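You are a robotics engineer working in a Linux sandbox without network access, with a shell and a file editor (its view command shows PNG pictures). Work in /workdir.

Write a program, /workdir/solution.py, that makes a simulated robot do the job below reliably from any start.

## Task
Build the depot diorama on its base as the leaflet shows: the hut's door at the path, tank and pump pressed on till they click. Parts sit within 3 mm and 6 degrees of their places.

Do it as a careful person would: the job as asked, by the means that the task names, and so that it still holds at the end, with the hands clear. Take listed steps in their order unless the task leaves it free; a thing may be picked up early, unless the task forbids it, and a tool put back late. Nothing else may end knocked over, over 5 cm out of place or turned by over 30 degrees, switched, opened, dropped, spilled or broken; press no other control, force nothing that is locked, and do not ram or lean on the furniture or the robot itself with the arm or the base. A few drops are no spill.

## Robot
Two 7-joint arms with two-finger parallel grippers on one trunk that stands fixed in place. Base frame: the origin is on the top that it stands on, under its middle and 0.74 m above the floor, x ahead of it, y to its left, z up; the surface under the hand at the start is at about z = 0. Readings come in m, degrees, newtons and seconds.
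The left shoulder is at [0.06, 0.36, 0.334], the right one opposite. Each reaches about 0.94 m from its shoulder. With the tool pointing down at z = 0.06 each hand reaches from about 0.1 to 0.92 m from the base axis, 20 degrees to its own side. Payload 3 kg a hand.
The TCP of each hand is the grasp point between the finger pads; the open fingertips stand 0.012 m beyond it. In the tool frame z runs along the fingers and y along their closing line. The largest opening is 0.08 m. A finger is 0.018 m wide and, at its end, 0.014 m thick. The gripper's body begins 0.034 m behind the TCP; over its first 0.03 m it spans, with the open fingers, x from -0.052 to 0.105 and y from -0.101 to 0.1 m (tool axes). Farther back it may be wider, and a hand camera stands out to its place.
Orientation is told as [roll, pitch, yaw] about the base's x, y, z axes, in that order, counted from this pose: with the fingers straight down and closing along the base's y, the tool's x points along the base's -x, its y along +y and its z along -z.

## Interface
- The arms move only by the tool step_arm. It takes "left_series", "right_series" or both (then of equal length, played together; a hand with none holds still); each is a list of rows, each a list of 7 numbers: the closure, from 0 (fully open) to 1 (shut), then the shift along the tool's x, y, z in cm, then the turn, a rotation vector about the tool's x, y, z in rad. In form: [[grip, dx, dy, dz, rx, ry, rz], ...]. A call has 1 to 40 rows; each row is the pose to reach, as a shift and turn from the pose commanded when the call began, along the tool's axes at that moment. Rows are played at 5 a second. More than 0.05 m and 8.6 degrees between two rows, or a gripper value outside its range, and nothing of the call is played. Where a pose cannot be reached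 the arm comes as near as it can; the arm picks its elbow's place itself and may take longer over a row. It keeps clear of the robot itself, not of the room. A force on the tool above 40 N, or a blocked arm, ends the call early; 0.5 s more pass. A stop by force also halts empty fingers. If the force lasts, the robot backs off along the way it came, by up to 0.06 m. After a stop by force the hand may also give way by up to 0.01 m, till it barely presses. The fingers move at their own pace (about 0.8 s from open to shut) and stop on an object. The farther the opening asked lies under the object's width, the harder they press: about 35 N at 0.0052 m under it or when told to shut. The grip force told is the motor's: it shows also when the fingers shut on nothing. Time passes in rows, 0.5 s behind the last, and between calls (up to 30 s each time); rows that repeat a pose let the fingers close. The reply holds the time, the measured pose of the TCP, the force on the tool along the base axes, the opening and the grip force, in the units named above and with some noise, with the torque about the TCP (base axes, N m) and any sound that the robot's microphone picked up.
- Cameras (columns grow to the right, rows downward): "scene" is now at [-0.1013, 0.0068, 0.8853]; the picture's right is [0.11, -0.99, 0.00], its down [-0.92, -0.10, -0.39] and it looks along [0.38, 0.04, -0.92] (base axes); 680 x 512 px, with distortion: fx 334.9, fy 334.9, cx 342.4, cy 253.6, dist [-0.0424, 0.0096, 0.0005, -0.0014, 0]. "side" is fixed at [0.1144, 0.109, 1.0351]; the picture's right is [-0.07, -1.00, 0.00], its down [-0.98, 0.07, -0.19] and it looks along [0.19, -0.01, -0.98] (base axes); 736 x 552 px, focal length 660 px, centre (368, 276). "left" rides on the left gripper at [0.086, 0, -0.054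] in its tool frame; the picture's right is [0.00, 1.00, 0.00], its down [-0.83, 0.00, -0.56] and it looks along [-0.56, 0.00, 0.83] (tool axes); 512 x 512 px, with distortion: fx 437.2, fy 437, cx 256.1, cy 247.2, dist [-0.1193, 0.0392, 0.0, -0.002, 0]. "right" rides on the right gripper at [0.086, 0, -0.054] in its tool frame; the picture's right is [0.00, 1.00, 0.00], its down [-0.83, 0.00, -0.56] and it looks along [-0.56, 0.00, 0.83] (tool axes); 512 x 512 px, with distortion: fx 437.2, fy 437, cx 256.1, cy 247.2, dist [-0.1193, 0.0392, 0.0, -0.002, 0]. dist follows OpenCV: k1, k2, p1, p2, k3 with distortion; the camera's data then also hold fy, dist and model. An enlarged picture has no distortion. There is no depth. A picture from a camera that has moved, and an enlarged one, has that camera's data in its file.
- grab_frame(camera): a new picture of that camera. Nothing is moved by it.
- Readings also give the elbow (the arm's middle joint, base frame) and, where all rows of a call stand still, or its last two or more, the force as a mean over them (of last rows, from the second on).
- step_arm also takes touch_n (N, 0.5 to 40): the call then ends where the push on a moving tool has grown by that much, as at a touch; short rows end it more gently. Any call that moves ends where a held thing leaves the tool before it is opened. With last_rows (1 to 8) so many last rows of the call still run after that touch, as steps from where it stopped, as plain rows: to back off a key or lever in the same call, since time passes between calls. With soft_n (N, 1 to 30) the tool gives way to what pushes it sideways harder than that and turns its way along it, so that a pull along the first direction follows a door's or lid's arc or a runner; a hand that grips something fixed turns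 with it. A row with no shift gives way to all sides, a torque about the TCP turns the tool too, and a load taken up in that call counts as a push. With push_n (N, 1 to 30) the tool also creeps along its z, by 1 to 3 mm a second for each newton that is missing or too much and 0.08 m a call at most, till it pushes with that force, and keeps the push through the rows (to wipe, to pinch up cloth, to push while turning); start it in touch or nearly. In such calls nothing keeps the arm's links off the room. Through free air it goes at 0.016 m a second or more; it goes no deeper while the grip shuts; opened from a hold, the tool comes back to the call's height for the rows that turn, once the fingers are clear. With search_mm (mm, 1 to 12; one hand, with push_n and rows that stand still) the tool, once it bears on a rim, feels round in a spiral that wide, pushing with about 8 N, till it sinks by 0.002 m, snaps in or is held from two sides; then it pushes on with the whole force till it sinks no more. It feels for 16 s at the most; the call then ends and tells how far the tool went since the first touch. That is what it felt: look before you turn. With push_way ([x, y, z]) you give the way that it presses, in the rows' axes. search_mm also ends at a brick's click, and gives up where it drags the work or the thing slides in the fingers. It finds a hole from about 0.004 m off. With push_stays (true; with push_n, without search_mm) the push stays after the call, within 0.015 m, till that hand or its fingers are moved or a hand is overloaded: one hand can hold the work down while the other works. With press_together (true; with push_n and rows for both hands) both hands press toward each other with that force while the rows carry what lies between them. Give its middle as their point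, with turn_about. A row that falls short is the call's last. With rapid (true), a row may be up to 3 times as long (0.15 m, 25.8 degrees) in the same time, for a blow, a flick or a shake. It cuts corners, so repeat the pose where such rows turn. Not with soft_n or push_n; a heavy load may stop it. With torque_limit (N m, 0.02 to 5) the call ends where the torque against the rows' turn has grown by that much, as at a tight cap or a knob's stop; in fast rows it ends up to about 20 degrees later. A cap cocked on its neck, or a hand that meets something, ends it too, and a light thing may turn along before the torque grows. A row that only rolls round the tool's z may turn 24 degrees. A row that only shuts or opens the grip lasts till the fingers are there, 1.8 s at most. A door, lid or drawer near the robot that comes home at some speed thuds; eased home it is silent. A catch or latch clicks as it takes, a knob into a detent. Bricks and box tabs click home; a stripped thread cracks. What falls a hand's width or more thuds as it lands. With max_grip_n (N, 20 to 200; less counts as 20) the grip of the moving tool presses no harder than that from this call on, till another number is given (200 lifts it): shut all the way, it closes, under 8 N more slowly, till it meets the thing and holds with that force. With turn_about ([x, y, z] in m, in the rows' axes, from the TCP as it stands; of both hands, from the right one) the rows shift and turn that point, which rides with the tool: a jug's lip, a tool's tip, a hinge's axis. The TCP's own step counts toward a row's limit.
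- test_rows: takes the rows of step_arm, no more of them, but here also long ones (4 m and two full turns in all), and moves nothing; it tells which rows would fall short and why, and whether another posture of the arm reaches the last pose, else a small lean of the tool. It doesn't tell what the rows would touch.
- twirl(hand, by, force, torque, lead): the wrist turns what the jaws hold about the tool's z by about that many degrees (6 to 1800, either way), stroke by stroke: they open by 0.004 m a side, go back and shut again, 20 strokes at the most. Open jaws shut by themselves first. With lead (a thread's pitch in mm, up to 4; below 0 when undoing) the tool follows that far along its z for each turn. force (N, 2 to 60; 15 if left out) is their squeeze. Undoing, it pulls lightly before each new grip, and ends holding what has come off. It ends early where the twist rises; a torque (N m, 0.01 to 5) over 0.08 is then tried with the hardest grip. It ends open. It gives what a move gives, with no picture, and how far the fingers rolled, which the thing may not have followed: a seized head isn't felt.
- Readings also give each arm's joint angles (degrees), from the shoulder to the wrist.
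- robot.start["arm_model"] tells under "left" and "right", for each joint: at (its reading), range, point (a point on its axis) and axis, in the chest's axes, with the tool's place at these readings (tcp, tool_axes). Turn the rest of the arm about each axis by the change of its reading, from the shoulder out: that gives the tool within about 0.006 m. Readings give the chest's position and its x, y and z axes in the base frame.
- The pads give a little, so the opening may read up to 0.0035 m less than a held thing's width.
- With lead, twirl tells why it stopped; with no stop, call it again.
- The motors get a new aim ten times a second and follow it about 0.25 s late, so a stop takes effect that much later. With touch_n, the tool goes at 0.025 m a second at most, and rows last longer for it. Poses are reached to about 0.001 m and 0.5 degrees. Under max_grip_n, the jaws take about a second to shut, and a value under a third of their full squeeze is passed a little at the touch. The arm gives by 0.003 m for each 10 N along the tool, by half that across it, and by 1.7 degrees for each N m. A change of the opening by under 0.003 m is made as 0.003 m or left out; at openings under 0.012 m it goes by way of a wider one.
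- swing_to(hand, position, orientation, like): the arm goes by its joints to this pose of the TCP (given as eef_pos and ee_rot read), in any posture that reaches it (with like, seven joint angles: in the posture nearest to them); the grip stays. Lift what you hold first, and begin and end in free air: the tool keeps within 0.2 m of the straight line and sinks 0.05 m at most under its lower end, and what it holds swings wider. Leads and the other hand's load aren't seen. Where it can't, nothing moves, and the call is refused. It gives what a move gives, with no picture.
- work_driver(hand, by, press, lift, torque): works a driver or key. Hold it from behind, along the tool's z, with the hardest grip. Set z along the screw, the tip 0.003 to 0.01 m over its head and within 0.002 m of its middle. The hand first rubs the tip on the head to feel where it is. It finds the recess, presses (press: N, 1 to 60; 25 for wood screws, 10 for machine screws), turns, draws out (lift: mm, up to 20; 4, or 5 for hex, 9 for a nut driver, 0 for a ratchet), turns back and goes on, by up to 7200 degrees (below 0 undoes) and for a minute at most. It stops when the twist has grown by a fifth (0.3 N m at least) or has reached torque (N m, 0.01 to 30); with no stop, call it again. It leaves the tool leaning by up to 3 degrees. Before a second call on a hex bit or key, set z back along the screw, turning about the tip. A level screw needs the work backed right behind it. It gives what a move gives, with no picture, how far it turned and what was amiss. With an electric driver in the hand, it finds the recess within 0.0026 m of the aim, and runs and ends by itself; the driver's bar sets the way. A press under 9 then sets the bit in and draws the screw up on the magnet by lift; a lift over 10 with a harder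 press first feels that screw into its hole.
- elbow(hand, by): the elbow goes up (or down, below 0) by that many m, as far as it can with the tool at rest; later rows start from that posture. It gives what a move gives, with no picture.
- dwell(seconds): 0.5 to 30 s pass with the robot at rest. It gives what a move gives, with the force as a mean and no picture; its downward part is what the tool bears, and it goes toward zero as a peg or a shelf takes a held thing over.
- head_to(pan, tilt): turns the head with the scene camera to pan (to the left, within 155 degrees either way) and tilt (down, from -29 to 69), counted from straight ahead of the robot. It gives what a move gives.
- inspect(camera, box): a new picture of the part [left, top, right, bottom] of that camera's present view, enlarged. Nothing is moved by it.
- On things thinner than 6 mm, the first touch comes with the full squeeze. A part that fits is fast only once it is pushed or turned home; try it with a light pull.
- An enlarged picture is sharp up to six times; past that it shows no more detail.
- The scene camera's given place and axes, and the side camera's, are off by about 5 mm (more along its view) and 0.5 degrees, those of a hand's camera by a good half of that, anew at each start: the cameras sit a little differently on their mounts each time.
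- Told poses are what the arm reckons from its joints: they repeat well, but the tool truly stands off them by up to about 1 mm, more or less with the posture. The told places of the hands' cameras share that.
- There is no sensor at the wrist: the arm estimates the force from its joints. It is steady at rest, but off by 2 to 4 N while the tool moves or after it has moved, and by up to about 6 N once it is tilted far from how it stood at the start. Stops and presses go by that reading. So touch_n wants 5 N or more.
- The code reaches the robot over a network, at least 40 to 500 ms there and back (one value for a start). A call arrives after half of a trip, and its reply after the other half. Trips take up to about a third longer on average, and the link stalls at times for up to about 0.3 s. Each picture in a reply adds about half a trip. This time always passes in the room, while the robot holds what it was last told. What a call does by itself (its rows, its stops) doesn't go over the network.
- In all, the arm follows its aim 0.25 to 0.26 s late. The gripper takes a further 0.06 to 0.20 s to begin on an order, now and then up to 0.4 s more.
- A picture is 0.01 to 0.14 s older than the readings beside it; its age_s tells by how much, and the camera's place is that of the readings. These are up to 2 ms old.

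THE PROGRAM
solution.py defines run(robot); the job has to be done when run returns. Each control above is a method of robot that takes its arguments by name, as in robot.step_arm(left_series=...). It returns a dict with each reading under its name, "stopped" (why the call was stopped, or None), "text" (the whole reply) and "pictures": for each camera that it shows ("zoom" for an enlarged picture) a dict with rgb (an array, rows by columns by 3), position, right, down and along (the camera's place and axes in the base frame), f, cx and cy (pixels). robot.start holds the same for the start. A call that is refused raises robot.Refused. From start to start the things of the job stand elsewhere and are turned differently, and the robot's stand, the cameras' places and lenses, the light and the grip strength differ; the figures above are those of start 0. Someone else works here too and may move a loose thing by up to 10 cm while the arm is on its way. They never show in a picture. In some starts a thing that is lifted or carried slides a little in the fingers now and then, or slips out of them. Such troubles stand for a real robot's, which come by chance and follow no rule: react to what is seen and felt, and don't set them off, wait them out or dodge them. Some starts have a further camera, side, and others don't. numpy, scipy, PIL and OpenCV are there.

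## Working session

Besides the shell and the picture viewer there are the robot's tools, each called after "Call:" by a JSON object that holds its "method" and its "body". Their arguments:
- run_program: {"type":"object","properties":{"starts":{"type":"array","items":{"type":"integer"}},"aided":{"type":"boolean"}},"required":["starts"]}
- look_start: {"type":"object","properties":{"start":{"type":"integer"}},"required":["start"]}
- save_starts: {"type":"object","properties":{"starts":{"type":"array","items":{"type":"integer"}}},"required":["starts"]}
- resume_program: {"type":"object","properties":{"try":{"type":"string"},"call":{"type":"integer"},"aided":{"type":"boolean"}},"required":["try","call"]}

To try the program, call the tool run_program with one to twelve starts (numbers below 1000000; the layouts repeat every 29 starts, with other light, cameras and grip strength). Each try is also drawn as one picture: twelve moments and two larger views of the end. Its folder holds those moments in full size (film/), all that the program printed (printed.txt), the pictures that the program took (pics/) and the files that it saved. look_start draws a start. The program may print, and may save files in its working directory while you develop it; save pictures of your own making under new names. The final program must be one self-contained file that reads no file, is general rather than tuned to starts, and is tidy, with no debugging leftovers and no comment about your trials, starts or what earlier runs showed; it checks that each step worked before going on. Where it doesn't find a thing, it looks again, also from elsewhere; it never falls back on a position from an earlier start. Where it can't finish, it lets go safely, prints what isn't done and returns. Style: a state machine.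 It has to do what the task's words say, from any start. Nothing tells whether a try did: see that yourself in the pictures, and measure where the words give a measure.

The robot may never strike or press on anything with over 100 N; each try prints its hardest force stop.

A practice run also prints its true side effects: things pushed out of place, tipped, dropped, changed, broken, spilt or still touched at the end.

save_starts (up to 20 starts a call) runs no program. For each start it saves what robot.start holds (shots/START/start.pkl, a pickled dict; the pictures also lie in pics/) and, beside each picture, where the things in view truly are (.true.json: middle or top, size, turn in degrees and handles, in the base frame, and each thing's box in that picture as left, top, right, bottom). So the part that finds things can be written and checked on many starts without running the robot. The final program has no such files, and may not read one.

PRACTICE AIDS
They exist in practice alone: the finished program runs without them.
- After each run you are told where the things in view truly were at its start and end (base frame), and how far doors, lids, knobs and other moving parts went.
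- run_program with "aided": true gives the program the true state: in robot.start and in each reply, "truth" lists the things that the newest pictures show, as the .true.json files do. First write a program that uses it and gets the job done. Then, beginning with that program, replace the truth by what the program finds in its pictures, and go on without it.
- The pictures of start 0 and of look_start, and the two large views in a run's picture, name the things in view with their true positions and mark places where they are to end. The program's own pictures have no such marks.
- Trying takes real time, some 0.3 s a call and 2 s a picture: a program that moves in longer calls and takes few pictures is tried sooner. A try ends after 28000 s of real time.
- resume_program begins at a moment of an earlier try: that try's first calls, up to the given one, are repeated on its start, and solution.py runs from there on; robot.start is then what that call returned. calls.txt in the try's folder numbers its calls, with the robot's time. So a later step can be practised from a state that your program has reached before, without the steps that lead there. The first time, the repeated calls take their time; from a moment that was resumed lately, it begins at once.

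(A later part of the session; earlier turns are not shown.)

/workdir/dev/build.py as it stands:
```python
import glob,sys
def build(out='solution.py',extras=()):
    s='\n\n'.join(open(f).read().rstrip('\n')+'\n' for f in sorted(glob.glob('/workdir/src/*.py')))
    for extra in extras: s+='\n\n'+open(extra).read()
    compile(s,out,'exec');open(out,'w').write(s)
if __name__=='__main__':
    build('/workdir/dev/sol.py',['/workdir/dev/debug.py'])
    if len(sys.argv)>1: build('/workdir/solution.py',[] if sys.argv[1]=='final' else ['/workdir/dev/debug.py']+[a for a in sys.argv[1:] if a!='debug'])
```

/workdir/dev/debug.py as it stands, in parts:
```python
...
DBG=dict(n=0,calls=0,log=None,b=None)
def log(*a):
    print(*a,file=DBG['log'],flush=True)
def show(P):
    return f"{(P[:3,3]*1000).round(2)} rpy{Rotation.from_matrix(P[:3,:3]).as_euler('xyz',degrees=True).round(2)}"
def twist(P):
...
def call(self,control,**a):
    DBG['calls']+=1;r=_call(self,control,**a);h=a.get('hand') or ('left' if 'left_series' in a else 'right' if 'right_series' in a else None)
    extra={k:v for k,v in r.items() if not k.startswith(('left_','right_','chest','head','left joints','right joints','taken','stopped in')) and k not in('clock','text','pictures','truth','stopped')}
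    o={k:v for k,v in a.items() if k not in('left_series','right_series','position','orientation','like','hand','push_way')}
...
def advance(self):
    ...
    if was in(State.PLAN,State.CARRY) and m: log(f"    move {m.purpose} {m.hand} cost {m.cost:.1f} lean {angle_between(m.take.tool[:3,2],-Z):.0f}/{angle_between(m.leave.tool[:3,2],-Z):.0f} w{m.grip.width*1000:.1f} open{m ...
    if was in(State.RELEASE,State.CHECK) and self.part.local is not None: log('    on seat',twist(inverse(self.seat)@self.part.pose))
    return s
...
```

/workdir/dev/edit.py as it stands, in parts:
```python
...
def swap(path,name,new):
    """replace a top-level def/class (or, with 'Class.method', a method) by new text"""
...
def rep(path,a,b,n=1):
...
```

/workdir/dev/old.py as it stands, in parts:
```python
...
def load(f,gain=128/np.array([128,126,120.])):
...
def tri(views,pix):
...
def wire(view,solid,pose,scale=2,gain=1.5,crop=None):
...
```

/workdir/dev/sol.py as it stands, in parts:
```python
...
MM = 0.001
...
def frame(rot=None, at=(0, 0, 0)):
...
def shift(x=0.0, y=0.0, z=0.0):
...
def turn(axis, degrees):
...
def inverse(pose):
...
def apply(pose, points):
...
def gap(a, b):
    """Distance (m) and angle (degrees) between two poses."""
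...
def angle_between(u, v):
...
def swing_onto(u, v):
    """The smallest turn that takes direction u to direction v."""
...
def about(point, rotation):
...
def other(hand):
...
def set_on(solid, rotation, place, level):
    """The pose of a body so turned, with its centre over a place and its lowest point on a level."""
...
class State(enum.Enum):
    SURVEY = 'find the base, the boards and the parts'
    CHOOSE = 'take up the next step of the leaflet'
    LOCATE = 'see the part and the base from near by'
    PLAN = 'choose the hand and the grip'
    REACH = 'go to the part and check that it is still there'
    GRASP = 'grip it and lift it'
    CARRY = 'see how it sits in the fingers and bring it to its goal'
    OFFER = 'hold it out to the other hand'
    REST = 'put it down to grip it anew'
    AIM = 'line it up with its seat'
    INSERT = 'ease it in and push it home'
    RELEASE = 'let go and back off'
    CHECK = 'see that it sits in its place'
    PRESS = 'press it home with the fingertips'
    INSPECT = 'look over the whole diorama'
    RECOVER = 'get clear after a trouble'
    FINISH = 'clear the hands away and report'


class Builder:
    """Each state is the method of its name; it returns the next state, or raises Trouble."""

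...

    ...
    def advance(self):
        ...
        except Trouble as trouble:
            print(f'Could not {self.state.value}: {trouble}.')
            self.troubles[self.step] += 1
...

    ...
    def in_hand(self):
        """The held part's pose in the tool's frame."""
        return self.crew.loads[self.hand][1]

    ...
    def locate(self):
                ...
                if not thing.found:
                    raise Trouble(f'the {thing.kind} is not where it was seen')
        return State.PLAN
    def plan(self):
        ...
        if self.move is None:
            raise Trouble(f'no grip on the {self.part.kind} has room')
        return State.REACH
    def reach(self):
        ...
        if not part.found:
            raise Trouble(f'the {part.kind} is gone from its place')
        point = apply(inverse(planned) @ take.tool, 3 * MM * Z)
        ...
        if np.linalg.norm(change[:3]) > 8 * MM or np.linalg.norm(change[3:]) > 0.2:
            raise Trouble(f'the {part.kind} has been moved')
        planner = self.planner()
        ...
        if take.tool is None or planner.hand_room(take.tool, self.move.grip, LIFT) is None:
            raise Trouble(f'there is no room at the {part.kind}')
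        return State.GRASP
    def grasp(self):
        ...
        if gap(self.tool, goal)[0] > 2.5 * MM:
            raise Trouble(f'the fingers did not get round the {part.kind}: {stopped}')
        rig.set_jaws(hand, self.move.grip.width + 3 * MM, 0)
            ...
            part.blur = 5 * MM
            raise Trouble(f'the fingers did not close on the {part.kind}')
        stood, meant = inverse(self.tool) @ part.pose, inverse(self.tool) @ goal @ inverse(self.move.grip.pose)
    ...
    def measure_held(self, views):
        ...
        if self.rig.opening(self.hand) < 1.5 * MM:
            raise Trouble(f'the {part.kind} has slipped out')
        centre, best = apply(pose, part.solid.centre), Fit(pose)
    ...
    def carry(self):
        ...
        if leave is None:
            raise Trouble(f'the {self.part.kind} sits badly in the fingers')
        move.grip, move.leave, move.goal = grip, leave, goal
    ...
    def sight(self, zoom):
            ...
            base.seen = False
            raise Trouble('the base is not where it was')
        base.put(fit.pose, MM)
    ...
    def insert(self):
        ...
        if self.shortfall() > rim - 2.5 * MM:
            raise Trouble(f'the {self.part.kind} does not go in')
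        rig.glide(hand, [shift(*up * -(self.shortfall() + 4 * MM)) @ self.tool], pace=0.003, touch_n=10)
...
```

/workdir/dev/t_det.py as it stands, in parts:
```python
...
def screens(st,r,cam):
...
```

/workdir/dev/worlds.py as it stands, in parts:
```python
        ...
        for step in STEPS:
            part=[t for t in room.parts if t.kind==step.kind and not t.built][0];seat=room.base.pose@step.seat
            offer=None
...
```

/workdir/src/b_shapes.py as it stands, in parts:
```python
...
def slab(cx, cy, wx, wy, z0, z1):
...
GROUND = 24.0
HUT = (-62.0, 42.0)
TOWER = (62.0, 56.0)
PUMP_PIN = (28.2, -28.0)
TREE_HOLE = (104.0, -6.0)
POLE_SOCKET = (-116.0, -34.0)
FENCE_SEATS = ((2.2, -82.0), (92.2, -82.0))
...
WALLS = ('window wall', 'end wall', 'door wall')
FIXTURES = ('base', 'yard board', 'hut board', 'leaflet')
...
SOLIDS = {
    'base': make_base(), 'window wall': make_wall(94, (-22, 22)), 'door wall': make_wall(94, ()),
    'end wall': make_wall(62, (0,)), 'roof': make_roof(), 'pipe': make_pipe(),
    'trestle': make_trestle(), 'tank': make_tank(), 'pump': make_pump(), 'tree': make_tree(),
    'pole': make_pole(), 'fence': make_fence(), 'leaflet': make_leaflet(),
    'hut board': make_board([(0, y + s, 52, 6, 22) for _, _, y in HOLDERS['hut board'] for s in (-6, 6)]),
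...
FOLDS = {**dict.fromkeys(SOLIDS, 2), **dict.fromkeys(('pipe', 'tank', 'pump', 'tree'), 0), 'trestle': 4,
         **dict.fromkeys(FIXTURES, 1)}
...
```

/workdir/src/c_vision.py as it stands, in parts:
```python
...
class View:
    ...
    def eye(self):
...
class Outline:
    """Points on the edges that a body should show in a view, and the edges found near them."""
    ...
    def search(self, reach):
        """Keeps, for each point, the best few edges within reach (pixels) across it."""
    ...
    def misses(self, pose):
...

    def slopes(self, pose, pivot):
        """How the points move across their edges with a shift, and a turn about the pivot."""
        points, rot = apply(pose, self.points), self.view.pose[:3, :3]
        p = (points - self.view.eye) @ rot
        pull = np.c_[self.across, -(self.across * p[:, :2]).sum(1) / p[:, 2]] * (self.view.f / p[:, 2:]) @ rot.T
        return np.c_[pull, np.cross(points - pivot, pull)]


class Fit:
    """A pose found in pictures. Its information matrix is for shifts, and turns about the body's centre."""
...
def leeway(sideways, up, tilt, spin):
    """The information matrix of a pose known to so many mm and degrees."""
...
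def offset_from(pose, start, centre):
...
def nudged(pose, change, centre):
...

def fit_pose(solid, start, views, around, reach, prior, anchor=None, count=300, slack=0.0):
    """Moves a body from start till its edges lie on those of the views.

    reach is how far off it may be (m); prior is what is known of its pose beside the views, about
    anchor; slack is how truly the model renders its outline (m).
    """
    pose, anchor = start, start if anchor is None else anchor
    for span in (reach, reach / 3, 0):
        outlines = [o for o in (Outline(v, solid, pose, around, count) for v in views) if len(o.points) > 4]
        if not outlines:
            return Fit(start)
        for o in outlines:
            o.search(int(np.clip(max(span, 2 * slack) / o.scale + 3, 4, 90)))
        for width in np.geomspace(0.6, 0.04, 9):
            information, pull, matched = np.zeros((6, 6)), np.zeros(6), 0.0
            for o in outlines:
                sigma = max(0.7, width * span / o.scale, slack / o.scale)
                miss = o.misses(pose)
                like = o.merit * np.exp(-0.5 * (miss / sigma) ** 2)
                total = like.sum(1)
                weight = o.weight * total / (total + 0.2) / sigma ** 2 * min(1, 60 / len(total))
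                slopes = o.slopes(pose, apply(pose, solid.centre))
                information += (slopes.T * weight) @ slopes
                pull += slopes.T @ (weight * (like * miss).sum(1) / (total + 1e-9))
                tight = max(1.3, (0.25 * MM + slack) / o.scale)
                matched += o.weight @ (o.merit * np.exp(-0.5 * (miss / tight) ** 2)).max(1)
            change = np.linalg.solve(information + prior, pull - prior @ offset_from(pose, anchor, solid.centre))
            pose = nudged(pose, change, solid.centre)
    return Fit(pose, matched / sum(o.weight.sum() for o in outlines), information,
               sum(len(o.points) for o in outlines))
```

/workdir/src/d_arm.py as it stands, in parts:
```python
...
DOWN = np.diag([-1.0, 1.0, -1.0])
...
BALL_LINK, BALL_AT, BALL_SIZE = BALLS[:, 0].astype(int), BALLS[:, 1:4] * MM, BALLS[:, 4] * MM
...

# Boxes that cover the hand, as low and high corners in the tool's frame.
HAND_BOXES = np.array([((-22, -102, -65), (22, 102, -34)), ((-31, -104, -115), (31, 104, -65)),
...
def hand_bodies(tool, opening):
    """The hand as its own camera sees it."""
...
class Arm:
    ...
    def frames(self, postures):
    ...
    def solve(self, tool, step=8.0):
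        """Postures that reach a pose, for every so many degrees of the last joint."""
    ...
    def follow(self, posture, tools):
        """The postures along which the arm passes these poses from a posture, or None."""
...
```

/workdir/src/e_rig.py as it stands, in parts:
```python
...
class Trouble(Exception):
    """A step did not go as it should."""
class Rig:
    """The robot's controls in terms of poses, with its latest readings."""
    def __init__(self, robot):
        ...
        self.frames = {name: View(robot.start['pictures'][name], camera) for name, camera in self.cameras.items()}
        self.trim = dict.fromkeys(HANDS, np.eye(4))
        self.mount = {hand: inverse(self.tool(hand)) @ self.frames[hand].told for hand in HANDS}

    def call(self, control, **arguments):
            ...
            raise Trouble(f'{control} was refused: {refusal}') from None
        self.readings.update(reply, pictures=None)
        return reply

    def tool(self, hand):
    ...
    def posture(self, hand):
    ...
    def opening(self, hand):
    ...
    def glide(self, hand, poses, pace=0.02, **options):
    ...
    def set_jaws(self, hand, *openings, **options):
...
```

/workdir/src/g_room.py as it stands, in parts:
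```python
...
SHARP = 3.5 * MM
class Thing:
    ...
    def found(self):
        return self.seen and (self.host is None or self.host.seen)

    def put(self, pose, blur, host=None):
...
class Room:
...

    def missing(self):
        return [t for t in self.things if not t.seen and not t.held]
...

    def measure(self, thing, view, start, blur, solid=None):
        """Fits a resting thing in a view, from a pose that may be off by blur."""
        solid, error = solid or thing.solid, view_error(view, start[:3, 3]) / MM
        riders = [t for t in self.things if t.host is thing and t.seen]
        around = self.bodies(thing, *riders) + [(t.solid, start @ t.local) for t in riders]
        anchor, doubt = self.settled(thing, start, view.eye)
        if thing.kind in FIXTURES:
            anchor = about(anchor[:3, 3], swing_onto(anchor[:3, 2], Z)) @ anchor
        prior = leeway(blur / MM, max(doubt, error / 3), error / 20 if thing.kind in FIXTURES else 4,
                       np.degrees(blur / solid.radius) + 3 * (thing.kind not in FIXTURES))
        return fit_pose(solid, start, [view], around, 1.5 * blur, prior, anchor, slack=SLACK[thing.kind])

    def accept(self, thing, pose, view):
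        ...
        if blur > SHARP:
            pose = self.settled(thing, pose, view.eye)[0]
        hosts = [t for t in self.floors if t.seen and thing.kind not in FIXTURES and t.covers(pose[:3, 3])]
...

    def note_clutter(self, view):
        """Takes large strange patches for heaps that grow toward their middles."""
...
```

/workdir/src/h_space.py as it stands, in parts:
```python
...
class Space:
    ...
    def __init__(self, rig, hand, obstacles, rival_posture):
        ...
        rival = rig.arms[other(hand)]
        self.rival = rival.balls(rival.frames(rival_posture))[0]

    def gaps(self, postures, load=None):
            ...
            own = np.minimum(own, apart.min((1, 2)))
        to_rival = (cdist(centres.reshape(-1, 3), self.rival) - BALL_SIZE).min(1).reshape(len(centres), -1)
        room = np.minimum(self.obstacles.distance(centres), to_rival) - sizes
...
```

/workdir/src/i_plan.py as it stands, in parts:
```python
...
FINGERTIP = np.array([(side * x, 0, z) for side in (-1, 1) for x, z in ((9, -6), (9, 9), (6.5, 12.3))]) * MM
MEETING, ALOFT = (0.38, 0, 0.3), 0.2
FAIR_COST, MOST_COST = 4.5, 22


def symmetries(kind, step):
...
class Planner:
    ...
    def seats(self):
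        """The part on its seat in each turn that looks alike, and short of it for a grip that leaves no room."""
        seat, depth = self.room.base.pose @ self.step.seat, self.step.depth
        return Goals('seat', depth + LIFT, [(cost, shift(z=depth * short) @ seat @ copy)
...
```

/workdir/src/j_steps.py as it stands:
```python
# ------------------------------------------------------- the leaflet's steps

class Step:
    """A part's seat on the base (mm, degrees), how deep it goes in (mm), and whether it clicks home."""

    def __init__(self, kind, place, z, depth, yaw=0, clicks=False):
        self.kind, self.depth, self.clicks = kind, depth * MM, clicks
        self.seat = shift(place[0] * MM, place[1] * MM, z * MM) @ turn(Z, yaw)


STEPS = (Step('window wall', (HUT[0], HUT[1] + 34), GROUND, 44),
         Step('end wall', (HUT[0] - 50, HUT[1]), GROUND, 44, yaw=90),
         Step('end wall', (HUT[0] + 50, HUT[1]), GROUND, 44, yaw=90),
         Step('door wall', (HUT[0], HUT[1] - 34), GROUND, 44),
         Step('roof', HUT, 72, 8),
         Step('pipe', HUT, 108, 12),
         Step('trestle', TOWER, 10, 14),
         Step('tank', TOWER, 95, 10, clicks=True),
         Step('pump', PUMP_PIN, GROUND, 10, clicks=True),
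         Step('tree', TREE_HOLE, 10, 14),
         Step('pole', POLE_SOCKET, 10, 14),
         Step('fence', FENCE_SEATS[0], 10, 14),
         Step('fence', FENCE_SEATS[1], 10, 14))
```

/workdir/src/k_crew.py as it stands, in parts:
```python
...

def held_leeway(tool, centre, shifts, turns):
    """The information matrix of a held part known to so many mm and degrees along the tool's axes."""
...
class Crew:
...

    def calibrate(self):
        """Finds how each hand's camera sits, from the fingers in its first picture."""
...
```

View /tmp/o.png

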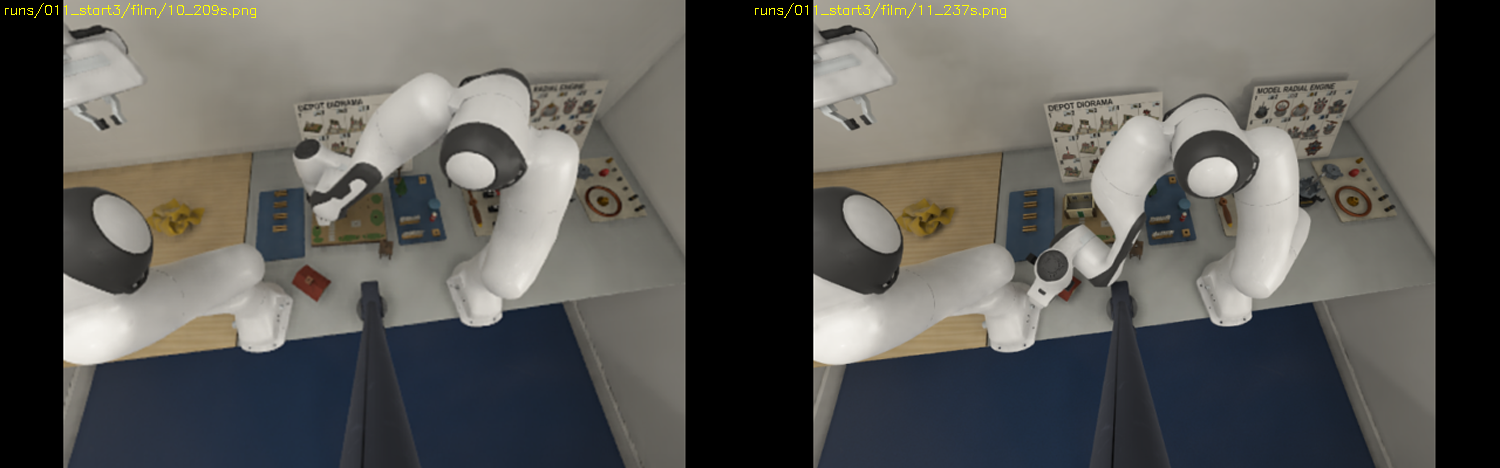

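```bash
cd /workdir
cat > dev/tmp0.py <<'E'
from edit import *
# --- fit with a nuisance for the outline's growth
swap('src/c_vision.py','Outline.slopes','''
    def slopes(self, pose, pivot):
        """How the points move across their edges with a shift, a turn about the pivot, and a swelling."""
        points, rot = apply(pose, self.points), self.view.pose[:3, :3]
        p = (points - self.view.eye) @ rot
        pull = np.c_[self.across, -(self.across * p[:, :2]).sum(1) / p[:, 2]] * (self.view.f / p[:, 2:]) @ rot.T
        return np.c_[pull, np.cross(points - pivot, pull), (1.0 * self.own[0] - self.own[1]) / self.scale]
''')
swap('src/c_vision.py','fit_pose','''
def fit_pose(solid, start, views, around, reach, prior, anchor=None, count=300, slack=0.0):
    """Moves a body from start till its edges lie on those of the views; its outline may swell a little.

    reach is how far off it may be (m); prior is what is known of its pose beside the views, about
    anchor; slack is how truly the model renders its outline (m).
    """
    pose, anchor, swelling = start, start if anchor is None else anchor, 0.0
    for span in (reach, reach / 3, 0):
        outlines = [o for o in (Outline(v, solid, pose, around, count) for v in views) if len(o.points) > 4]
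        if not outlines:
            return Fit(start)
        known = np.pad(prior, (0, 1))
        known[6, 6] = (0.05 * MM + 0.3 * slack + 0.2 * outlines[0].scale) ** -2
        for o in outlines:
            o.search(int(np.clip(max(span, 2 * slack) / o.scale + 3, 4, 90)))
        for width in np.geomspace(0.6, 0.04, 9):
            information, pull, matched = np.zeros((7, 7)), np.zeros(7), 0.0
            for o in outlines:
                sigma = max(0.7, width * span / o.scale, slack / o.scale)
                slopes = o.slopes(pose, apply(pose, solid.centre))
                miss = o.misses(pose) - swelling * slopes[:, 6:]
                like = o.merit * np.exp(-0.5 * (miss / sigma) ** 2)
                total = like.sum(1)
                weight = o.weight * total / (total + 0.2) / sigma ** 2 * min(1, 60 / len(total))
                information += (slopes.T * weight) @ slopes
                pull += slopes.T @ (weight * (like * miss).sum(1) / (total + 1e-9))
                tight = max(1.3, (0.25 * MM + slack) / o.scale)
                matched += o.weight @ (o.merit * np.exp(-0.5 * (miss / tight) ** 2)).max(1)
            change = np.linalg.solve(information + known, pull - known @ np.r_[offset_from(pose, anchor, solid.centre), swelling])
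            pose, swelling = nudged(pose, change[:6], solid.centre), swelling + change[6]
    information -= np.outer(information[6], information[6]) / (information[6, 6] + known[6, 6])
    return Fit(pose, matched / sum(o.weight.sum() for o in outlines), information[:6, :6],
               sum(len(o.points) for o in outlines))
''')
# --- upright prior
swap('src/g_room.py','Room.settled','''
    def stands(self, thing, pose):
        """Whether a thing in a pose stands upright on one floor."""
        feet = self.level(apply(pose, thing.solid.outer[thing.solid.outer[:, 2] < MM]))
        return thing.kind in FIXTURES or (angle_between(pose[:3, 2], Z) < 6 and not np.ptp(feet))

    def settled(self, thing, pose, eye):
        """A pose slid along the line of sight till it rests on its floor."""
        points, centre = apply(pose, thing.solid.outer), apply(pose, thing.solid.centre)
        if self.stands(thing, pose):
            pose = about(centre, swing_onto(pose[:3, 2], Z)) @ pose
            points = pose[None, :3, 3]
        rise = (self.level(points) * (thing.kind not in FIXTURES) - points[:, 2]).max()
        return shift(*(centre - eye) * rise / min(centre[2] - eye[2], -0.03)) @ pose
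''')
swap('src/g_room.py','Room.measure','''
    def measure(self, thing, view, start, blur, solid=None):
        """Fits a resting thing in a view, from a pose that may be off by blur."""
        solid, error = solid or thing.solid, view_error(view, start[:3, 3]) / MM
        riders = [t for t in self.things if t.rides(thing) and t.seen and not t.held]
        around = self.bodies(thing, *riders) + [(t.solid, start @ inverse(thing.pose) @ t.pose) for t in riders]
        height, tilt = (0.4, error / 20) if thing.kind in FIXTURES else (0.4, 0.8) if self.stands(thing, start) else (1.5, 4)
        prior = leeway(blur / MM, max(height, error / 3), tilt, np.degrees(blur / solid.radius) + 3 * (thing.kind not in FIXTURES))
        return fit_pose(solid, start, [view], around, 1.5 * blur, prior, self.settled(thing, start, view.eye),
                        slack=SLACK[thing.kind])
''')
rep('src/g_room.py','self.settled(thing, pose, view.eye)[0]','self.settled(thing, pose, view.eye)')
rep('src/g_room.py','''        return self.seen and (self.host is None or self.host.seen)
''','''        return self.seen and (self.host is None or self.host.found)

    def rides(self, thing):
        return self.host is not None and (self.host is thing or self.host.rides(thing))
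''')
rep('src/g_room.py','''    def missing(self):''','''    def named(self, kind):
        return next(t for t in self.things if t.kind == kind)

    def missing(self):''')
# --- mast berth
rep('src/d_arm.py','''# Boxes that cover the hand,''','''# The robot keeps its arms out of these balls round its mast.
MAST_BALLS, MAST_BERTH = np.linspace((-0.012, 0, 0.18), (-0.165, 0, 0.85), 20), 0.057

# Boxes that cover the hand,''')
rep('src/h_space.py','''        self.rival = rival.balls(rival.frames(rival_posture))[0]
''','''        self.rival = np.vstack([rival.balls(rival.frames(rival_posture))[0], MAST_BALLS])
        self.rival_size = np.r_[BALL_SIZE, np.full(len(MAST_BALLS), MAST_BERTH)]
''')
rep('src/h_space.py','self.rival) - BALL_SIZE).min(1)','self.rival) - self.rival_size).min(1)')
# --- steps
open('src/j_steps.py','w').write('''# ------------------------------------------------------- the leaflet's steps

class Step:
    """A part's seat on its support (mm, degrees), how deep it goes in (mm), and the parts that it needs there."""

    def __init__(self, kind, place, depth, yaw=0, support='base', needs=(), clicks=False):
        self.kind, self.depth, self.clicks = kind, depth * MM, clicks
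        self.support, self.needs = support, (support, *needs)
        self.seat = shift(*np.multiply(place, MM)) @ turn(Z, yaw)

    def misfit(self, pose):
        """How far a pose on the support is off the seat: sideways (m), upward (m) and in degrees."""
        there, centre = inverse(self.seat) @ pose, SOLIDS[self.kind].centre
        way = apply(there, centre) - centre
        turns = [gap(there, copy)[1] for copy in symmetries(self.kind, 360)] if FOLDS[self.kind] else [angle_between(there[:3, 2], Z)]
        return np.linalg.norm(way[:2]), way[2], min(turns)


STEPS = (Step('window wall', (HUT[0], HUT[1] + 34, GROUND), 44),
         Step('end wall', (HUT[0] - 50, HUT[1], GROUND), 44, yaw=90),
         Step('end wall', (HUT[0] + 50, HUT[1], GROUND), 44, yaw=90),
         Step('door wall', (HUT[0], HUT[1] - 34, GROUND), 44),
         Step('roof', (*HUT, 72), 8, needs=WALLS),
         Step('pipe', (0, 0, 36), 12, support='roof'),
         Step('trestle', (*TOWER, 10), 14),
         Step('tank', (0, 0, 85), 10, support='trestle', clicks=True),
         Step('pump', (*PUMP_PIN, GROUND), 10, clicks=True),
         Step('tree', (*TREE_HOLE, 10), 14),
         Step('pole', (*POLE_SOCKET, 10), 14),
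         Step('fence', (*FENCE_SEATS[0], 10), 14),
         Step('fence', (*FENCE_SEATS[1], 10), 14))
''')
rep('src/i_plan.py','seat, depth = self.room.base.pose @ self.step.seat, self.step.depth','seat, depth = self.room.named(self.step.support).pose @ self.step.seat, self.step.depth')
swap('src/i_plan.py','Planner.handover','''
    def takeover(self, offer, bound):
        """The cheapest move by which the other hand seats a part that is held out, or None."""
        after = Planner(self.rig, self.room, self.part, self.step, self.barred, offer)
        return after.best_move(offer.goal, self.seats(), bound)

    def handover(self, pose, bound):
        """The cheapest move that holds the part out so that the other hand can seat it, or None."""
        best = None
        for giver in HANDS:
            offers, taker = self.offers(giver), self.rig.arms[other(giver)]
            near = np.linalg.norm(self.seats().poses[0, :2, 3] - taker.shoulder[:2]) < 0.85
            for _ in range(3 * near):
                move = self.best_move(pose, offers, bound - 1, [giver])
                if move is None:
                    break
                then = self.takeover(move, bound - move.cost)
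                if then:
                    move.cost += then.cost
                    best, bound = move, move.cost
                    break
                offers.strike(move.goal)
        return best
''')
open('src/i_plan.py','a').write('''
    def delivery(self, planned, grip):
        """The move for a part as it truly sits in the hand: as planned if it can be, else the next best; or None."""
        hand, first = planned.hand, PURPOSES.index(planned.purpose)
        for make in (self.seats, lambda: self.offers(hand), self.rests)[first:]:
            goals = make()
            goals.costs += 3 * np.any(goals.poses != planned.goal, (1, 2))
            for _ in range(6):
                cost, leave, goal = self.best_leave(hand, grip, goals)
                move = Move(goals.purpose, hand, grip, planned.take, leave, goal, cost)
                if leave and (goals.purpose != 'offer' or self.takeover(move, MOST_COST)):
                    return move
                goals.strike(goal)
        return None

    def pressing(self):
        """The move that sets shut fingertips on top of the part, or None."""
        top = shift(z=self.part.solid.high[2] + TIP_LENGTH) @ frame(DOWN)
        grip, place = Grip(self.part.solid, top), apply(self.part.pose, top[:3, 3] - TIP_LENGTH * Z)
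        upright = shift(*place - self.part.solid.high[2] * Z)
        goals = Goals('press', LIFT, [(abs(lean) / 5, about(place, turn(Z, yaw) @ turn(Y, lean)) @ upright)
                                      for yaw in range(0, 360, 30) for lean in (0, 15, 30)])
        moves = [Move('press', hand, grip, None, leave, goal, cost)
                 for hand in HANDS for cost, leave, goal in [self.best_leave(hand, grip, goals)] if leave]
        return min(moves, key=lambda move: move.cost, default=None)
''')
rep('src/i_plan.py',"FAIR_COST, MOST_COST = 4.5, 22\n","FAIR_COST, MOST_COST = 4.5, 22\nPURPOSES = ('seat', 'offer', 'rest')\n")
rep('src/i_plan.py',"MEETING, ALOFT","TIP_LENGTH = FINGERTIP[:, 2].max()\nMEETING, ALOFT")
swap('src/k_crew.py','Crew.ease','''
    def ease(self, hand, goal, away, within=0.15 * MM):
        """Brings the tool exactly to a pose. Its joints stick in tiny moves, so it backs away for each correction."""
        for _ in range(4):
            self.rig.glide(hand, [shift(*away * 4 * MM) @ goal] * 2 + [goal], pace=0.012)
            miss = offset_from(goal, self.rig.tool(hand), np.zeros(3))
            if np.linalg.norm(np.cross(miss[:3], away)) < within and np.linalg.norm(miss[3:]) < within / 0.06:
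                return
        if np.any(np.greater(gap(self.rig.tool(hand), goal), (2.5 * MM, 2))):
            raise Trouble(f'the {hand} hand falls short')
''')
rep('src/e_rig.py',"""        self.readings.update(reply, pictures=None)
""","""        self.readings.update(reply, pictures=None)
        self.clicks += 'click' in reply.get('text', '')
""")
rep('src/e_rig.py',"""        self.trim = dict.fromkeys(HANDS, np.eye(4))
""","""        self.trim, self.clicks = dict.fromkeys(HANDS, np.eye(4)), 0
""")
E
python3 dev/tmp0.py
cat > src/l_build.py <<'E'
# --------------------------------------------------------- the state machine

class State(enum.Enum):
    SURVEY = 'find the base, the boards and the parts'
    CHOOSE = 'take up the next step of the leaflet'
    LOCATE = 'see the part and the base from near by'
    PLAN = 'choose the hand and the grip'
    REACH = 'go to the part and check that it is still there'
    GRASP = 'grip it and lift it'
    CARRY = 'see how it sits in the fingers and bring it to its goal'
    OFFER = 'hold it out to the other hand'
    REST = 'put it down'
    AIM = 'line it up with its seat'
    INSERT = 'ease it in and push it home'
    RELEASE = 'let go and back off'
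    CHECK = 'see that it sits in its place'
    PRESS = 'press it home with the fingertips'
    INSPECT = 'look over the whole diorama'
    RECOVER = 'get clear after a trouble'
    FINISH = 'clear the hands away and report'


PATIENCE, ROUNDS = 8, 2
HOVER = 2.5 * MM


class Builder:
    """Each state is the method of its name; it returns the next state, or raises Trouble."""

    def __init__(self, robot):
        self.rig, self.room = Rig(robot), Room()
        self.crew = Crew(self.rig, self.room)
        self.built, self.troubles, self.rounds = {}, 0, collections.Counter()
        self.step = self.part = self.move = self.offered = self.way_out = self.on_support = self.home = None
        self.barred, self.inspected, self.felt_home, self.presses = [], set(), False, 0
        self.state = State.SURVEY

    def run(self):
        while self.state is not None:
            self.state = self.advance()

    def advance(self):
        try:
            return getattr(self, self.state.name.lower())()
        except Trouble as trouble:
            print(f'Could not {self.state.value}: {trouble}.')
            self.troubles += 1
            return State.RECOVER if self.troubles < PATIENCE + 4 else State.FINISH

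    @property
    def hand(self):
        return self.move.hand

    @property
    def tool(self):
        return self.rig.tool(self.hand)

    @property
    def in_hand(self):
        """The held part's pose in the tool's frame."""
        return self.crew.loads[self.hand][1]

    @property
    def support(self):
        return self.room.named(self.step.support)

    @property
    def up(self):
        return self.room.base.pose[:3, 2]

    def planner(self):
        return Planner(self.rig, self.room, self.part, self.step, self.barred, self.offered)

    def survey(self):
        self.crew.calibrate()
        for view in list(self.crew.overview()):
            self.room.note_clutter(view)
        for thing in self.room.things:
            if thing.kind != 'leaflet' and not thing.seen:
                any(thing.seen for _ in self.crew.comb(thing))
        return State.CHOOSE

    def choose(self):
        left = [step for step in STEPS if step not in self.built]
        ready = [step for step in left if self.rounds[step] < ROUNDS and not any(s.kind in step.needs for s in left)]
        self.step, self.part, self.barred, self.troubles = min(ready, key=self.rounds.__getitem__, default=None), None, [], 0
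        if self.step is None:
            return State.INSPECT
        self.rounds[self.step] += 1
        loose = [part for part in self.room.parts if part.kind == self.step.kind and not part.built]
        self.part = max(loose, key=lambda part: part.found)
        return State.LOCATE

    def locate(self):
        for thing, distance in ((self.room.base, 0.38), (self.part, 0.27)):
            if not thing.found:
                self.crew.find(thing.host if thing.seen else thing)
                return State.LOCATE
            if thing.blur > SHARP:
                self.crew.look_at(thing.centre, distance, thing)
                if not thing.found:
                    raise Trouble(f'the {thing.kind} is not where it was seen')
        return State.PLAN

    def plan(self):
        move = self.planner().plan()
        if move is None:
            self.part.blur = max(self.part.blur, 1.1 * SHARP)
            raise Trouble(f'no grip on the {self.part.kind} has room')
        self.move = move
        return State.REACH

    def reach(self):
        part, take, planned = self.part, self.move.take, self.part.pose
        self.barred.append((self.hand, take.tool))
        self.rig.set_jaws(self.hand, take.opening)
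        self.crew.travel(self.hand, take.empty)
        if self.offered is None:
            self.crew.scan(self.hand)
        else:
            view, giver = self.rig.view(self.hand), self.offered.hand
            view.screens = view.screens[:2] + hand_bodies(self.rig.tool(giver), self.rig.opening(giver))
            fit = fit_pose(part.solid, planned, [view], self.room.bodies(part), 4 * MM, leeway(1, 1, 2, 2), slack=SLACK[part.kind])
            part.put(fit.pose if fit.quality > 0.5 else planned, MM)
        if not part.found:
            raise Trouble(f'the {part.kind} is gone from its place')
        point = apply(inverse(planned) @ take.tool, 3 * MM * Z)
        change = offset_from(part.pose, planned, point)
        if np.linalg.norm(change[:3]) > 8 * MM or np.linalg.norm(change[3:]) > 0.2:
            raise Trouble(f'the {part.kind} has been moved')
        planner = self.planner()
        take.tool = planner.off_floor(nudged(take.tool, change * [1, 1, 1, 0, 0, 1], 3 * MM * Z), self.move.grip.width)
        if take.tool is None or planner.hand_room(take.tool, self.move.grip, LIFT) is None:
            raise Trouble(f'there is no room at the {part.kind}')
        return State.GRASP

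    def grasp(self):
        rig, hand, part, goal = self.rig, self.hand, self.part, self.move.take.tool
        self.way_out = goal @ shift(z=-BACK_OFF)
        rig.glide(hand, [self.way_out, goal @ shift(z=-0.7 * BACK_OFF)], pace=0.012)
        stopped = rig.glide(hand, [goal], pace=0.005, touch_n=7)
        if gap(self.tool, goal)[0] > 2.5 * MM:
            raise Trouble(f'the fingers did not get round the {part.kind}: {stopped}')
        rig.set_jaws(hand, self.move.grip.width + 3 * MM, 0)
        if abs(rig.opening(hand) + 0.5 * MM - self.move.grip.width) > 3 * MM:
            rig.set_jaws(hand, self.move.take.opening)
            raise Trouble(f'the fingers did not close on the {part.kind}')
        miss = inverse(self.tool) @ goal
        self.crew.loads[hand] = part.solid, shift(y=-miss[1, 3]) @ miss @ inverse(self.move.grip.pose)
        part.held = True
        if self.offered is not None:
            giver, opening, self.offered, self.way_out = self.offered.hand, self.offered.leave.opening, None, None
            self.crew.let_go(giver, opening)
            self.crew.park(giver)
        else:
            self.way_out = shift(z=LIFT) @ self.tool
            if rig.glide(hand, [self.way_out], pace=0.005, touch_n=25):
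                raise Trouble(f'the {part.kind} did not come up')
        return State.CARRY

    def measure_held(self, views):
        """Fits the held part in views of its own hand's camera, allowing for a slide if that fits better."""
        part, tool, pose = self.part, self.tool, self.tool @ self.in_hand
        if not self.crew.holds(self.hand):
            raise Trouble(f'the {part.kind} has slipped out')
        firm, best = 0.4 if part.kind in WALLS + ('roof', 'trestle', 'fence') else 4, Fit(pose)
        for slide, start in [(0.5, pose), (5, pose)] + [(5, tool @ slip @ self.in_hand) for slip in SLIPS]:
            if start is pose or best.quality < 0.6:
                prior = held_leeway(tool, apply(start, part.solid.centre), (slide, 0.3, slide), (firm, max(firm, 1.5 * slide - 0.5), firm))
                fit = fit_pose(part.solid, start, views, self.room.bodies(part), (2 + 2 * slide) * MM, prior, slack=SLACK[part.kind])
                best = fit if fit.quality > best.quality + (0.04 if start is pose else 0.12) else best
        self.crew.loads[self.hand] = part.solid, inverse(tool) @ best.pose
        part.put(best.pose, MM)

    def carry(self):
        self.way_out = None
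        self.measure_held([self.rig.view(self.hand)])
        move = self.planner().delivery(self.move, Grip(self.part.solid, inverse(self.in_hand)))
        if move is None:
            raise Trouble(f'the {self.part.kind} sits badly in the fingers')
        self.move, self.on_support = move, inverse(self.support.pose) @ move.goal
        self.barred.append((self.hand, move.leave.tool))
        self.crew.travel(self.hand, move.leave.posture if move.purpose == 'offer' else move.leave.laden)
        return {'seat': State.AIM, 'rest': State.REST, 'offer': State.OFFER}[move.purpose]

    def offer(self):
        self.measure_held([self.rig.view(self.hand)])
        self.move.leave.tool, self.move.leave.posture = self.tool, self.rig.posture(self.hand)
        self.offered = self.move
        return State.PLAN

    def rest(self):
        self.measure_held([self.rig.view(self.hand)])
        self.way_out, goal = self.tool, self.move.goal @ inverse(self.in_hand)
        self.rig.glide(self.hand, [shift(z=8 * MM) @ goal], pace=0.005, touch_n=6)
        self.rig.glide(self.hand, [shift(z=-MM) @ goal], pace=0.0015, touch_n=5)
        self.part.put(self.tool @ self.in_hand, 5 * MM)
        self.part.held, self.way_out = False, None
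        self.crew.let_go(self.hand, self.move.leave.opening)
        self.crew.scan(self.hand)
        self.troubles += 1
        return State.LOCATE if self.troubles < PATIENCE else State.CHOOSE

    def sight(self, zoom):
        """Measures the support and the held part from one posture; returns the tool's pose that seats the part."""
        views = [self.rig.view(self.hand)]
        if zoom:
            solid = self.part.solid
            foot = apply(self.tool @ self.in_hand, solid.outer[solid.outer[:, 2] < 3 * MM])
            near = (foot[:, None] + slab(0, 0, 30, 30, -15, 15) * MM).reshape(-1, 3)
            views += [self.rig.view(self.hand, near)] if self.rig.zoom_box(self.hand, near) else []
        self.measure_held(views)
        self.room.follow(self.support, views, 1.5 * MM if zoom else 4 * MM)
        if not self.support.found:
            raise Trouble('the base is not where it was')
        return self.support.pose @ self.on_support @ inverse(self.in_hand)

    def aim(self):
        self.way_out = self.tool
        rim = self.step.depth - self.step.misfit(self.on_support)[1]
        self.crew.ease(self.hand, shift(*self.up * (rim + 8 * MM)) @ self.sight(zoom=False), self.up, 0.6 * MM)
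        self.home = self.sight(zoom=True)
        self.crew.ease(self.hand, shift(*self.up * (rim + HOVER)) @ self.home, self.up)
        return State.INSERT

    def shortfall(self):
        return (self.tool[:3, 3] - self.home[:3, 3]) @ self.up

    def insert(self):
        rig, hand, up = self.rig, self.hand, self.up
        entered, fully = self.shortfall() - HOVER - 2.5 * MM, self.step.misfit(self.on_support)[1] < MM
        self.way_out, clicks = shift(*up * LIFT) @ self.tool, rig.clicks
        rig.glide(hand, [shift(*up * -min(8 * MM, self.shortfall())) @ self.tool], pace=0.0015, touch_n=6)
        if self.shortfall() > entered and self.crew.holds(hand):
            rig.push(hand, -up, 12, search_mm=2)
        if self.shortfall() > entered:
            raise Trouble(f'the {self.part.kind} does not go in')
        rig.glide(hand, [shift(*up * -(self.shortfall() + 4 * MM * fully)) @ self.tool], pace=0.003, touch_n=10)
        if fully:
            rig.push(hand, -up, 30 if self.step.clicks else 12)
        self.felt_home = rig.clicks > clicks if self.step.clicks else fully and abs(self.shortfall()) < 1.5 * MM
        return State.RELEASE

    def release(self):
        self.sight(zoom=False)
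        aside, above, askew = self.step.misfit(inverse(self.support.pose) @ self.part.pose)
        if not self.felt_home and (aside > 4 * MM or above > 0.75 * self.step.depth or askew > 10):
            raise Trouble(f'the {self.part.kind} is not in its seat')
        self.part.put(self.part.pose, 2 * MM, self.support)
        self.part.held, self.way_out, self.presses = False, None, 0
        self.crew.let_go(self.hand, self.move.leave.opening)
        return State.CHECK

    def check(self):
        part, step = self.part, self.step
        part.built = True
        fit = self.room.seated(part, step, self.rig.view(self.hand))
        if fit.quality < 0.55:
            fit = self.room.seated(part, step, self.crew.look_at(part.centre, 0.22, part))
        aside, above, askew = step.misfit(inverse(self.support.pose) @ fit.pose)
        there = fit.quality > 0.45 and aside < 3 * MM and askew < 6
        if there and (above < 3 * MM if self.felt_home else above < 1.2 * MM and not step.clicks):
            self.built[step] = part
            return State.CHOOSE
        if there and self.presses < 2:
            return State.PRESS
        part.put(fit.pose, 2 * SHARP, self.room.base)
        part.built, part.seen = False, fit.quality > 0.45
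        raise Trouble(f'the {part.kind} does not sit right')

    def press(self):
        self.presses += 1
        move = self.planner().pressing()
        if move is None:
            raise Trouble(f'no hand gets on top of the {self.part.kind}')
        rig, self.move, clicks = self.rig, move, self.rig.clicks
        self.crew.travel(self.hand, move.leave.empty)
        rig.set_jaws(self.hand, 0)
        fit = self.room.seated(self.part, self.step, rig.view(self.hand))
        top = self.part.solid.high[2] * Z
        goal = shift(*apply(fit.pose, top) - apply(move.leave.tool, TIP_LENGTH * Z)) @ move.leave.tool
        self.way_out = shift(z=LIFT) @ goal
        self.crew.ease(self.hand, shift(z=6 * MM) @ goal, Z, 0.6 * MM)
        rig.glide(self.hand, [shift(z=-self.step.depth) @ goal], pace=0.002, touch_n=7)
        rig.push(self.hand, -Z, 30 if self.step.clicks else 12, seconds=2)
        proud = apply(inverse(self.support.pose @ self.step.seat) @ self.tool, TIP_LENGTH * Z)[2] - top[2]
        self.felt_home = rig.clicks > clicks or proud < 1.2 * MM
        rig.glide(self.hand, [self.way_out, goal @ shift(z=-BACK_OFF)], pace=0.008)
        self.way_out = None
        return State.CHECK

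    def inspect(self):
        unseen = [step for step in self.built if step not in self.inspected]
        self.inspected.update(unseen)
        view = self.crew.look_at(self.room.base.centre + 0.03 * Z, 0.42) if unseen else None
        for step in unseen:
            part = self.built[step]
            if self.room.seated(part, step, view).quality > 0.55:
                continue
            if self.room.seated(part, step, self.crew.look_at(part.centre, 0.25, part)).quality < 0.4 and step.kind not in WALLS:
                part.built = part.seen = False
                del self.built[step]
        return State.CHOOSE if unseen else State.FINISH

    def recover(self):
        part, way_out, self.way_out = self.part, self.way_out, None
        for hand in HANDS:
            if self.crew.loads[hand] and not self.crew.holds(hand):
                self.room.lose(part, self.rig.tool(hand) @ self.crew.loads[hand][1])
                self.crew.loads[hand], self.offered = (), None
        if way_out is not None:
            self.rig.glide(self.hand, [frame(self.tool[:3, :3], way_out[:3, 3])], pace=0.005, touch_n=25)
        if self.offered is not None:
            self.crew.park(other(self.offered.hand))
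            self.move, self.offered = self.offered, None
        if part is None:
            return State.CHOOSE
        if part.held:
            self.move.purpose = self.move.purpose if self.troubles < PATIENCE else 'rest'
            return State.CARRY
        if self.troubles >= PATIENCE:
            part.built = False
            return State.CHOOSE
        return State.CHECK if part.built else State.LOCATE

    def finish(self):
        for hand in sorted(HANDS, key=lambda h: not self.crew.loads[h]):
            try:
                self.crew.set_down(hand)
                self.crew.park(hand)
            except Trouble as trouble:
                print(f'Could not clear the {hand} hand away: {trouble}.')
        left = [step.kind for step in STEPS if step not in self.built]
        print(f'Not done: {", ".join(left)}.' if left else 'The diorama is built.')


def run(robot):
    Builder(robot).run()
E
cat > dev/tmp0.py <<'E'
from edit import *
rep('src/k_crew.py','''    def calibrate(self):''','''    def holds(self, hand):
        return self.rig.opening(hand) > 1.5 * MM

    def let_go(self, hand, opening):
        self.rig.set_jaws(hand, min(self.rig.opening(hand) + 4 * MM, opening), opening)
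        self.loads[hand] = ()
        self.rig.glide(hand, [self.rig.tool(hand) @ shift(z=-BACK_OFF)], pace=0.008)

    def set_down(self, hand):
        """Lowers what a hand holds till it touches, and lets go of it there."""
        if self.loads[hand]:
            tool = self.rig.tool(hand)
            self.rig.glide(hand, [shift(z=-tool[2, 3]) @ tool], pace=0.004, touch_n=6)
            self.let_go(hand, self.rig.opening(hand) + 0.012)

    def calibrate(self):''')
rep('src/k_crew.py','''def held_leeway(''','''# How a part may have slid between the pads, in the tool's frame.
SLIPS = [shift(z=0.01)] + [shift(z=0.004) @ turn(Y, angle) for angle in (-14, 14, -30, 30, -50, 50)]


def held_leeway(''')
rep('src/g_room.py','''    def note_clutter(''','''    def follow(self, support, views, reach):
        """Measures the base anew in views from near by, and a part on it that is to bear another."""
        base = self.base
        fit = fit_pose(base.solid, base.pose, views, self.bodies(base), reach, leeway(2, 0.6, 0.15, 0.5), count=500)
        if fit.quality > 0.5:
            base.put(fit.pose, MM)
        elif fit.points > 60:
            base.seen = False
        if support is not base and base.seen:
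            fit = fit_pose(support.solid, support.pose, views, self.bodies(support), reach, leeway(1, 0.3, 0.1, 1),
                           slack=SLACK[support.kind])
            if fit.quality > 0.5:
                support.put(fit.pose, MM, base)

    def seated(self, part, step, view):
        """Fits a part that should stand in its seat, or in the way to it."""
        support = self.named(step.support)
        self.follow(support, [view], 3 * MM)
        seat = min(support.pose @ step.seat @ symmetries(part.kind, 15), key=lambda pose: gap(pose, part.pose)[1])
        fits = [fit_pose(part.solid, start, [view], self.bodies(part), 3 * MM, leeway(0.6, free, 1, 1.5), slack=SLACK[part.kind])
                for start, free in ((seat, 1), (shift(z=part.pose[2, 3] - seat[2, 3]) @ seat, 4))]
        fit = fits[int(fits[1].quality > fits[0].quality + 0.03)]
        if fit.quality > 0.45:
            part.put(fit.pose, MM, support)
        return fit

    def lose(self, part, pose):
        """Notes that a part has fallen from a pose."""
        centre = apply(pose, part.solid.centre)
        part.put(set_on(part.solid, frame(pose[:3, :3]), centre, self.level(centre)), 1.0)
        part.held = part.seen = False

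    def note_clutter(''')
rep('dev/debug.py',"twist(inverse(self.seat)@self.part.pose))","twist(inverse(self.support.pose@self.step.seat)@self.part.pose),(np.array(self.step.misfit(inverse(self.support.pose)@self.part.pose))*[1000,1000,1]).round(1),self.felt_home)\n    if was is State.INSERT: log(f'    shortfall {self.shortfall()*1000:.1f}')")
rep('dev/debug.py',"'left joints','right joints'","'left joints','right joints'")
rep('dev/debug.py',"def show(P):","def print(*a,_p=print,**k):\n    _p(*a,**k)\n    if DBG['log'] and not k: log('!!',*a)\ndef show(P):")
rep('dev/worlds.py',"seat=room.base.pose@step.seat","seat=room.named(step.support).pose@step.seat")
E
python3 dev/tmp0.py; python3 dev/build.py debug
```

```text
(no output)
```

Call:
{"method": "run_program", "body": {"starts": [3]}}

```text
start 3: the program ran to its end; ended at 752 s after 419 calls; force stops 0; side effects: depot pump is still touched; picture: runs/013_start3/film.png
truly, at the start (base frame, m): diorama base middle [0.343, 0.056, 0.034], turned -92.0 degrees; door wall middle [0.38, 0.317, 0.036], turned -89.0 degrees; window wall middle [0.484, 0.319, 0.036], turned -89.0 degrees; end wall middle [0.328, 0.316, 0.036], turned -89.0 degrees; end wall middle [0.432, 0.318, 0.036], turned -89.0 degrees; hut roof middle [0.112, 0.2, 0.024], turned 50.0 degrees; stove pipe middle [0.467, -0.37, 0.006], turned -102.0 degrees; tower trestle middle [0.188, -0.068, 0.048], turned -103.0 degrees; telegraph pole middle [0.49, -0.157, 0.078], turned -89.0 degrees; fir tree middle [0.422, -0.156, 0.071], turned -113.0 degrees; picket fence middle [0.246, -0.175, 0.033], turned -89.0 degrees; picket fence middle [0.306, -0.174, 0.033], turned -89.0 degrees; water tank middle [0.357, -0.277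, 0.029], turned -7.0 degrees; fuel pump middle [0.307, -0.264, 0.034], turned -89.0 degrees; diorama leaflet middle [0.635, -0.012, 0.133], turned -88.0 degrees; nose case middle [0.465, -0.515, 0.024], turned -89.0 degrees
truly, at the end (base frame, m): diorama base middle [0.323, 0.052, 0.034], turned -96.0 degrees; door wall middle [0.337, 0.113, 0.052], turned -96.0 degrees; window wall middle [0.405, 0.106, 0.052], turned -96.0 degrees; end wall middle [0.366, 0.06, 0.052], turned 174.0 degrees; end wall middle [0.376, 0.159, 0.052], turned -6.0 degrees; hut roof middle [0.112, 0.2, 0.024], turned 50.0 degrees; stove pipe middle [0.467, -0.37, 0.006], turned -102.0 degrees; tower trestle middle [0.373, -0.015, 0.058], turned 174.0 degrees; telegraph pole middle [0.49, -0.157, 0.078], turned -89.0 degrees; fir tree middle [0.422, -0.156, 0.071], turned -113.0 degrees; picket fence middle [0.246, -0.175, 0.033], turned -89.0 degrees; picket fence middle [0.306, -0.174, 0.033], turned -89.0 degrees; water tank middle [0.373, -0.015, 0.115], turned 75.0 degrees; fuel pump middle [0.351, 0.037, 0.165], turned 124.0 degrees; diorama leaflet middle [0.635, -0.012, 0.133], turned -88.0 degrees; yard parts board middle [0.369, -0.211, 0.012], turned -89.0 degrees
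 sits in the fingers and bring it to its goal: the pump sits badly in the fingers.
solution.py:1858: RuntimeWarning: overflow encountered in matmul
  slopes = np.block([[back, back @ np.cross(centre - tool[:3, 3], np.eye(3)).T], [np.zeros((3, 3)), back]])
solution.py:1859: RuntimeWarning: invalid value encountered in matmul
  return slopes.T @ np.diag(1 / np.r_[np.multiply(shifts, MM), np.radians(turns)] ** 2) @ slopes
  s = (x.conj() * x).real
solution.py:614: RuntimeWarning: overflow encountered in matmul
  cv2.Rodrigues(pose[:3, :3] @ start[:3, :3].T)[0].ravel()]
solution.py:2176: RuntimeWarning: overflow encountered in matmul
  self.crew.loads[self.hand] = part.solid, inverse(tool) @ best.pose
solution.py:52: RuntimeWarning: invalid value encountered in matmul
  return np.asarray(points) @ pose[:3, :3].T + pose[:3, 3]
solution.py:52: RuntimeWarning: invalid value encountered in add
  return np.asarray(points) @ pose[:3, :3].T + pose[:3, 3]
Could not see how it sits in the fingers and bring it to its goal: the pump sits badly in the fingers.
solution.py:944: RuntimeWarning: overflow encountered in matmul
  self.trim[name] = self.trim[name] @ inverse(self.tool(name)) @ view.told @ inverse(self.mount[name])
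solution.py:944: RuntimeWarning: invalid value encountered in matmul
  self.trim[name] = self.trim[name] @ inverse(self.tool(name)) @ view.told @ inverse(self.mount[name])
Could not see how it sits in the fingers and bring it to its goal: the pump sits badly in the fingers.
  r = _umath_linalg.det(a, signature=signature)
rm/_rotation.pyx", line 1159, in scipy.spatial.transform._rotation.Rotation.from_matrix
    u, s, vh = gufunc(a, signature=signature)
               ~~~~~~^^^^^^^^^^^^^^^^^^^^^^^^
    raise LinAlgError("SVD did not converge")
numpy.linalg.LinAlgError: SVD did not converge
```

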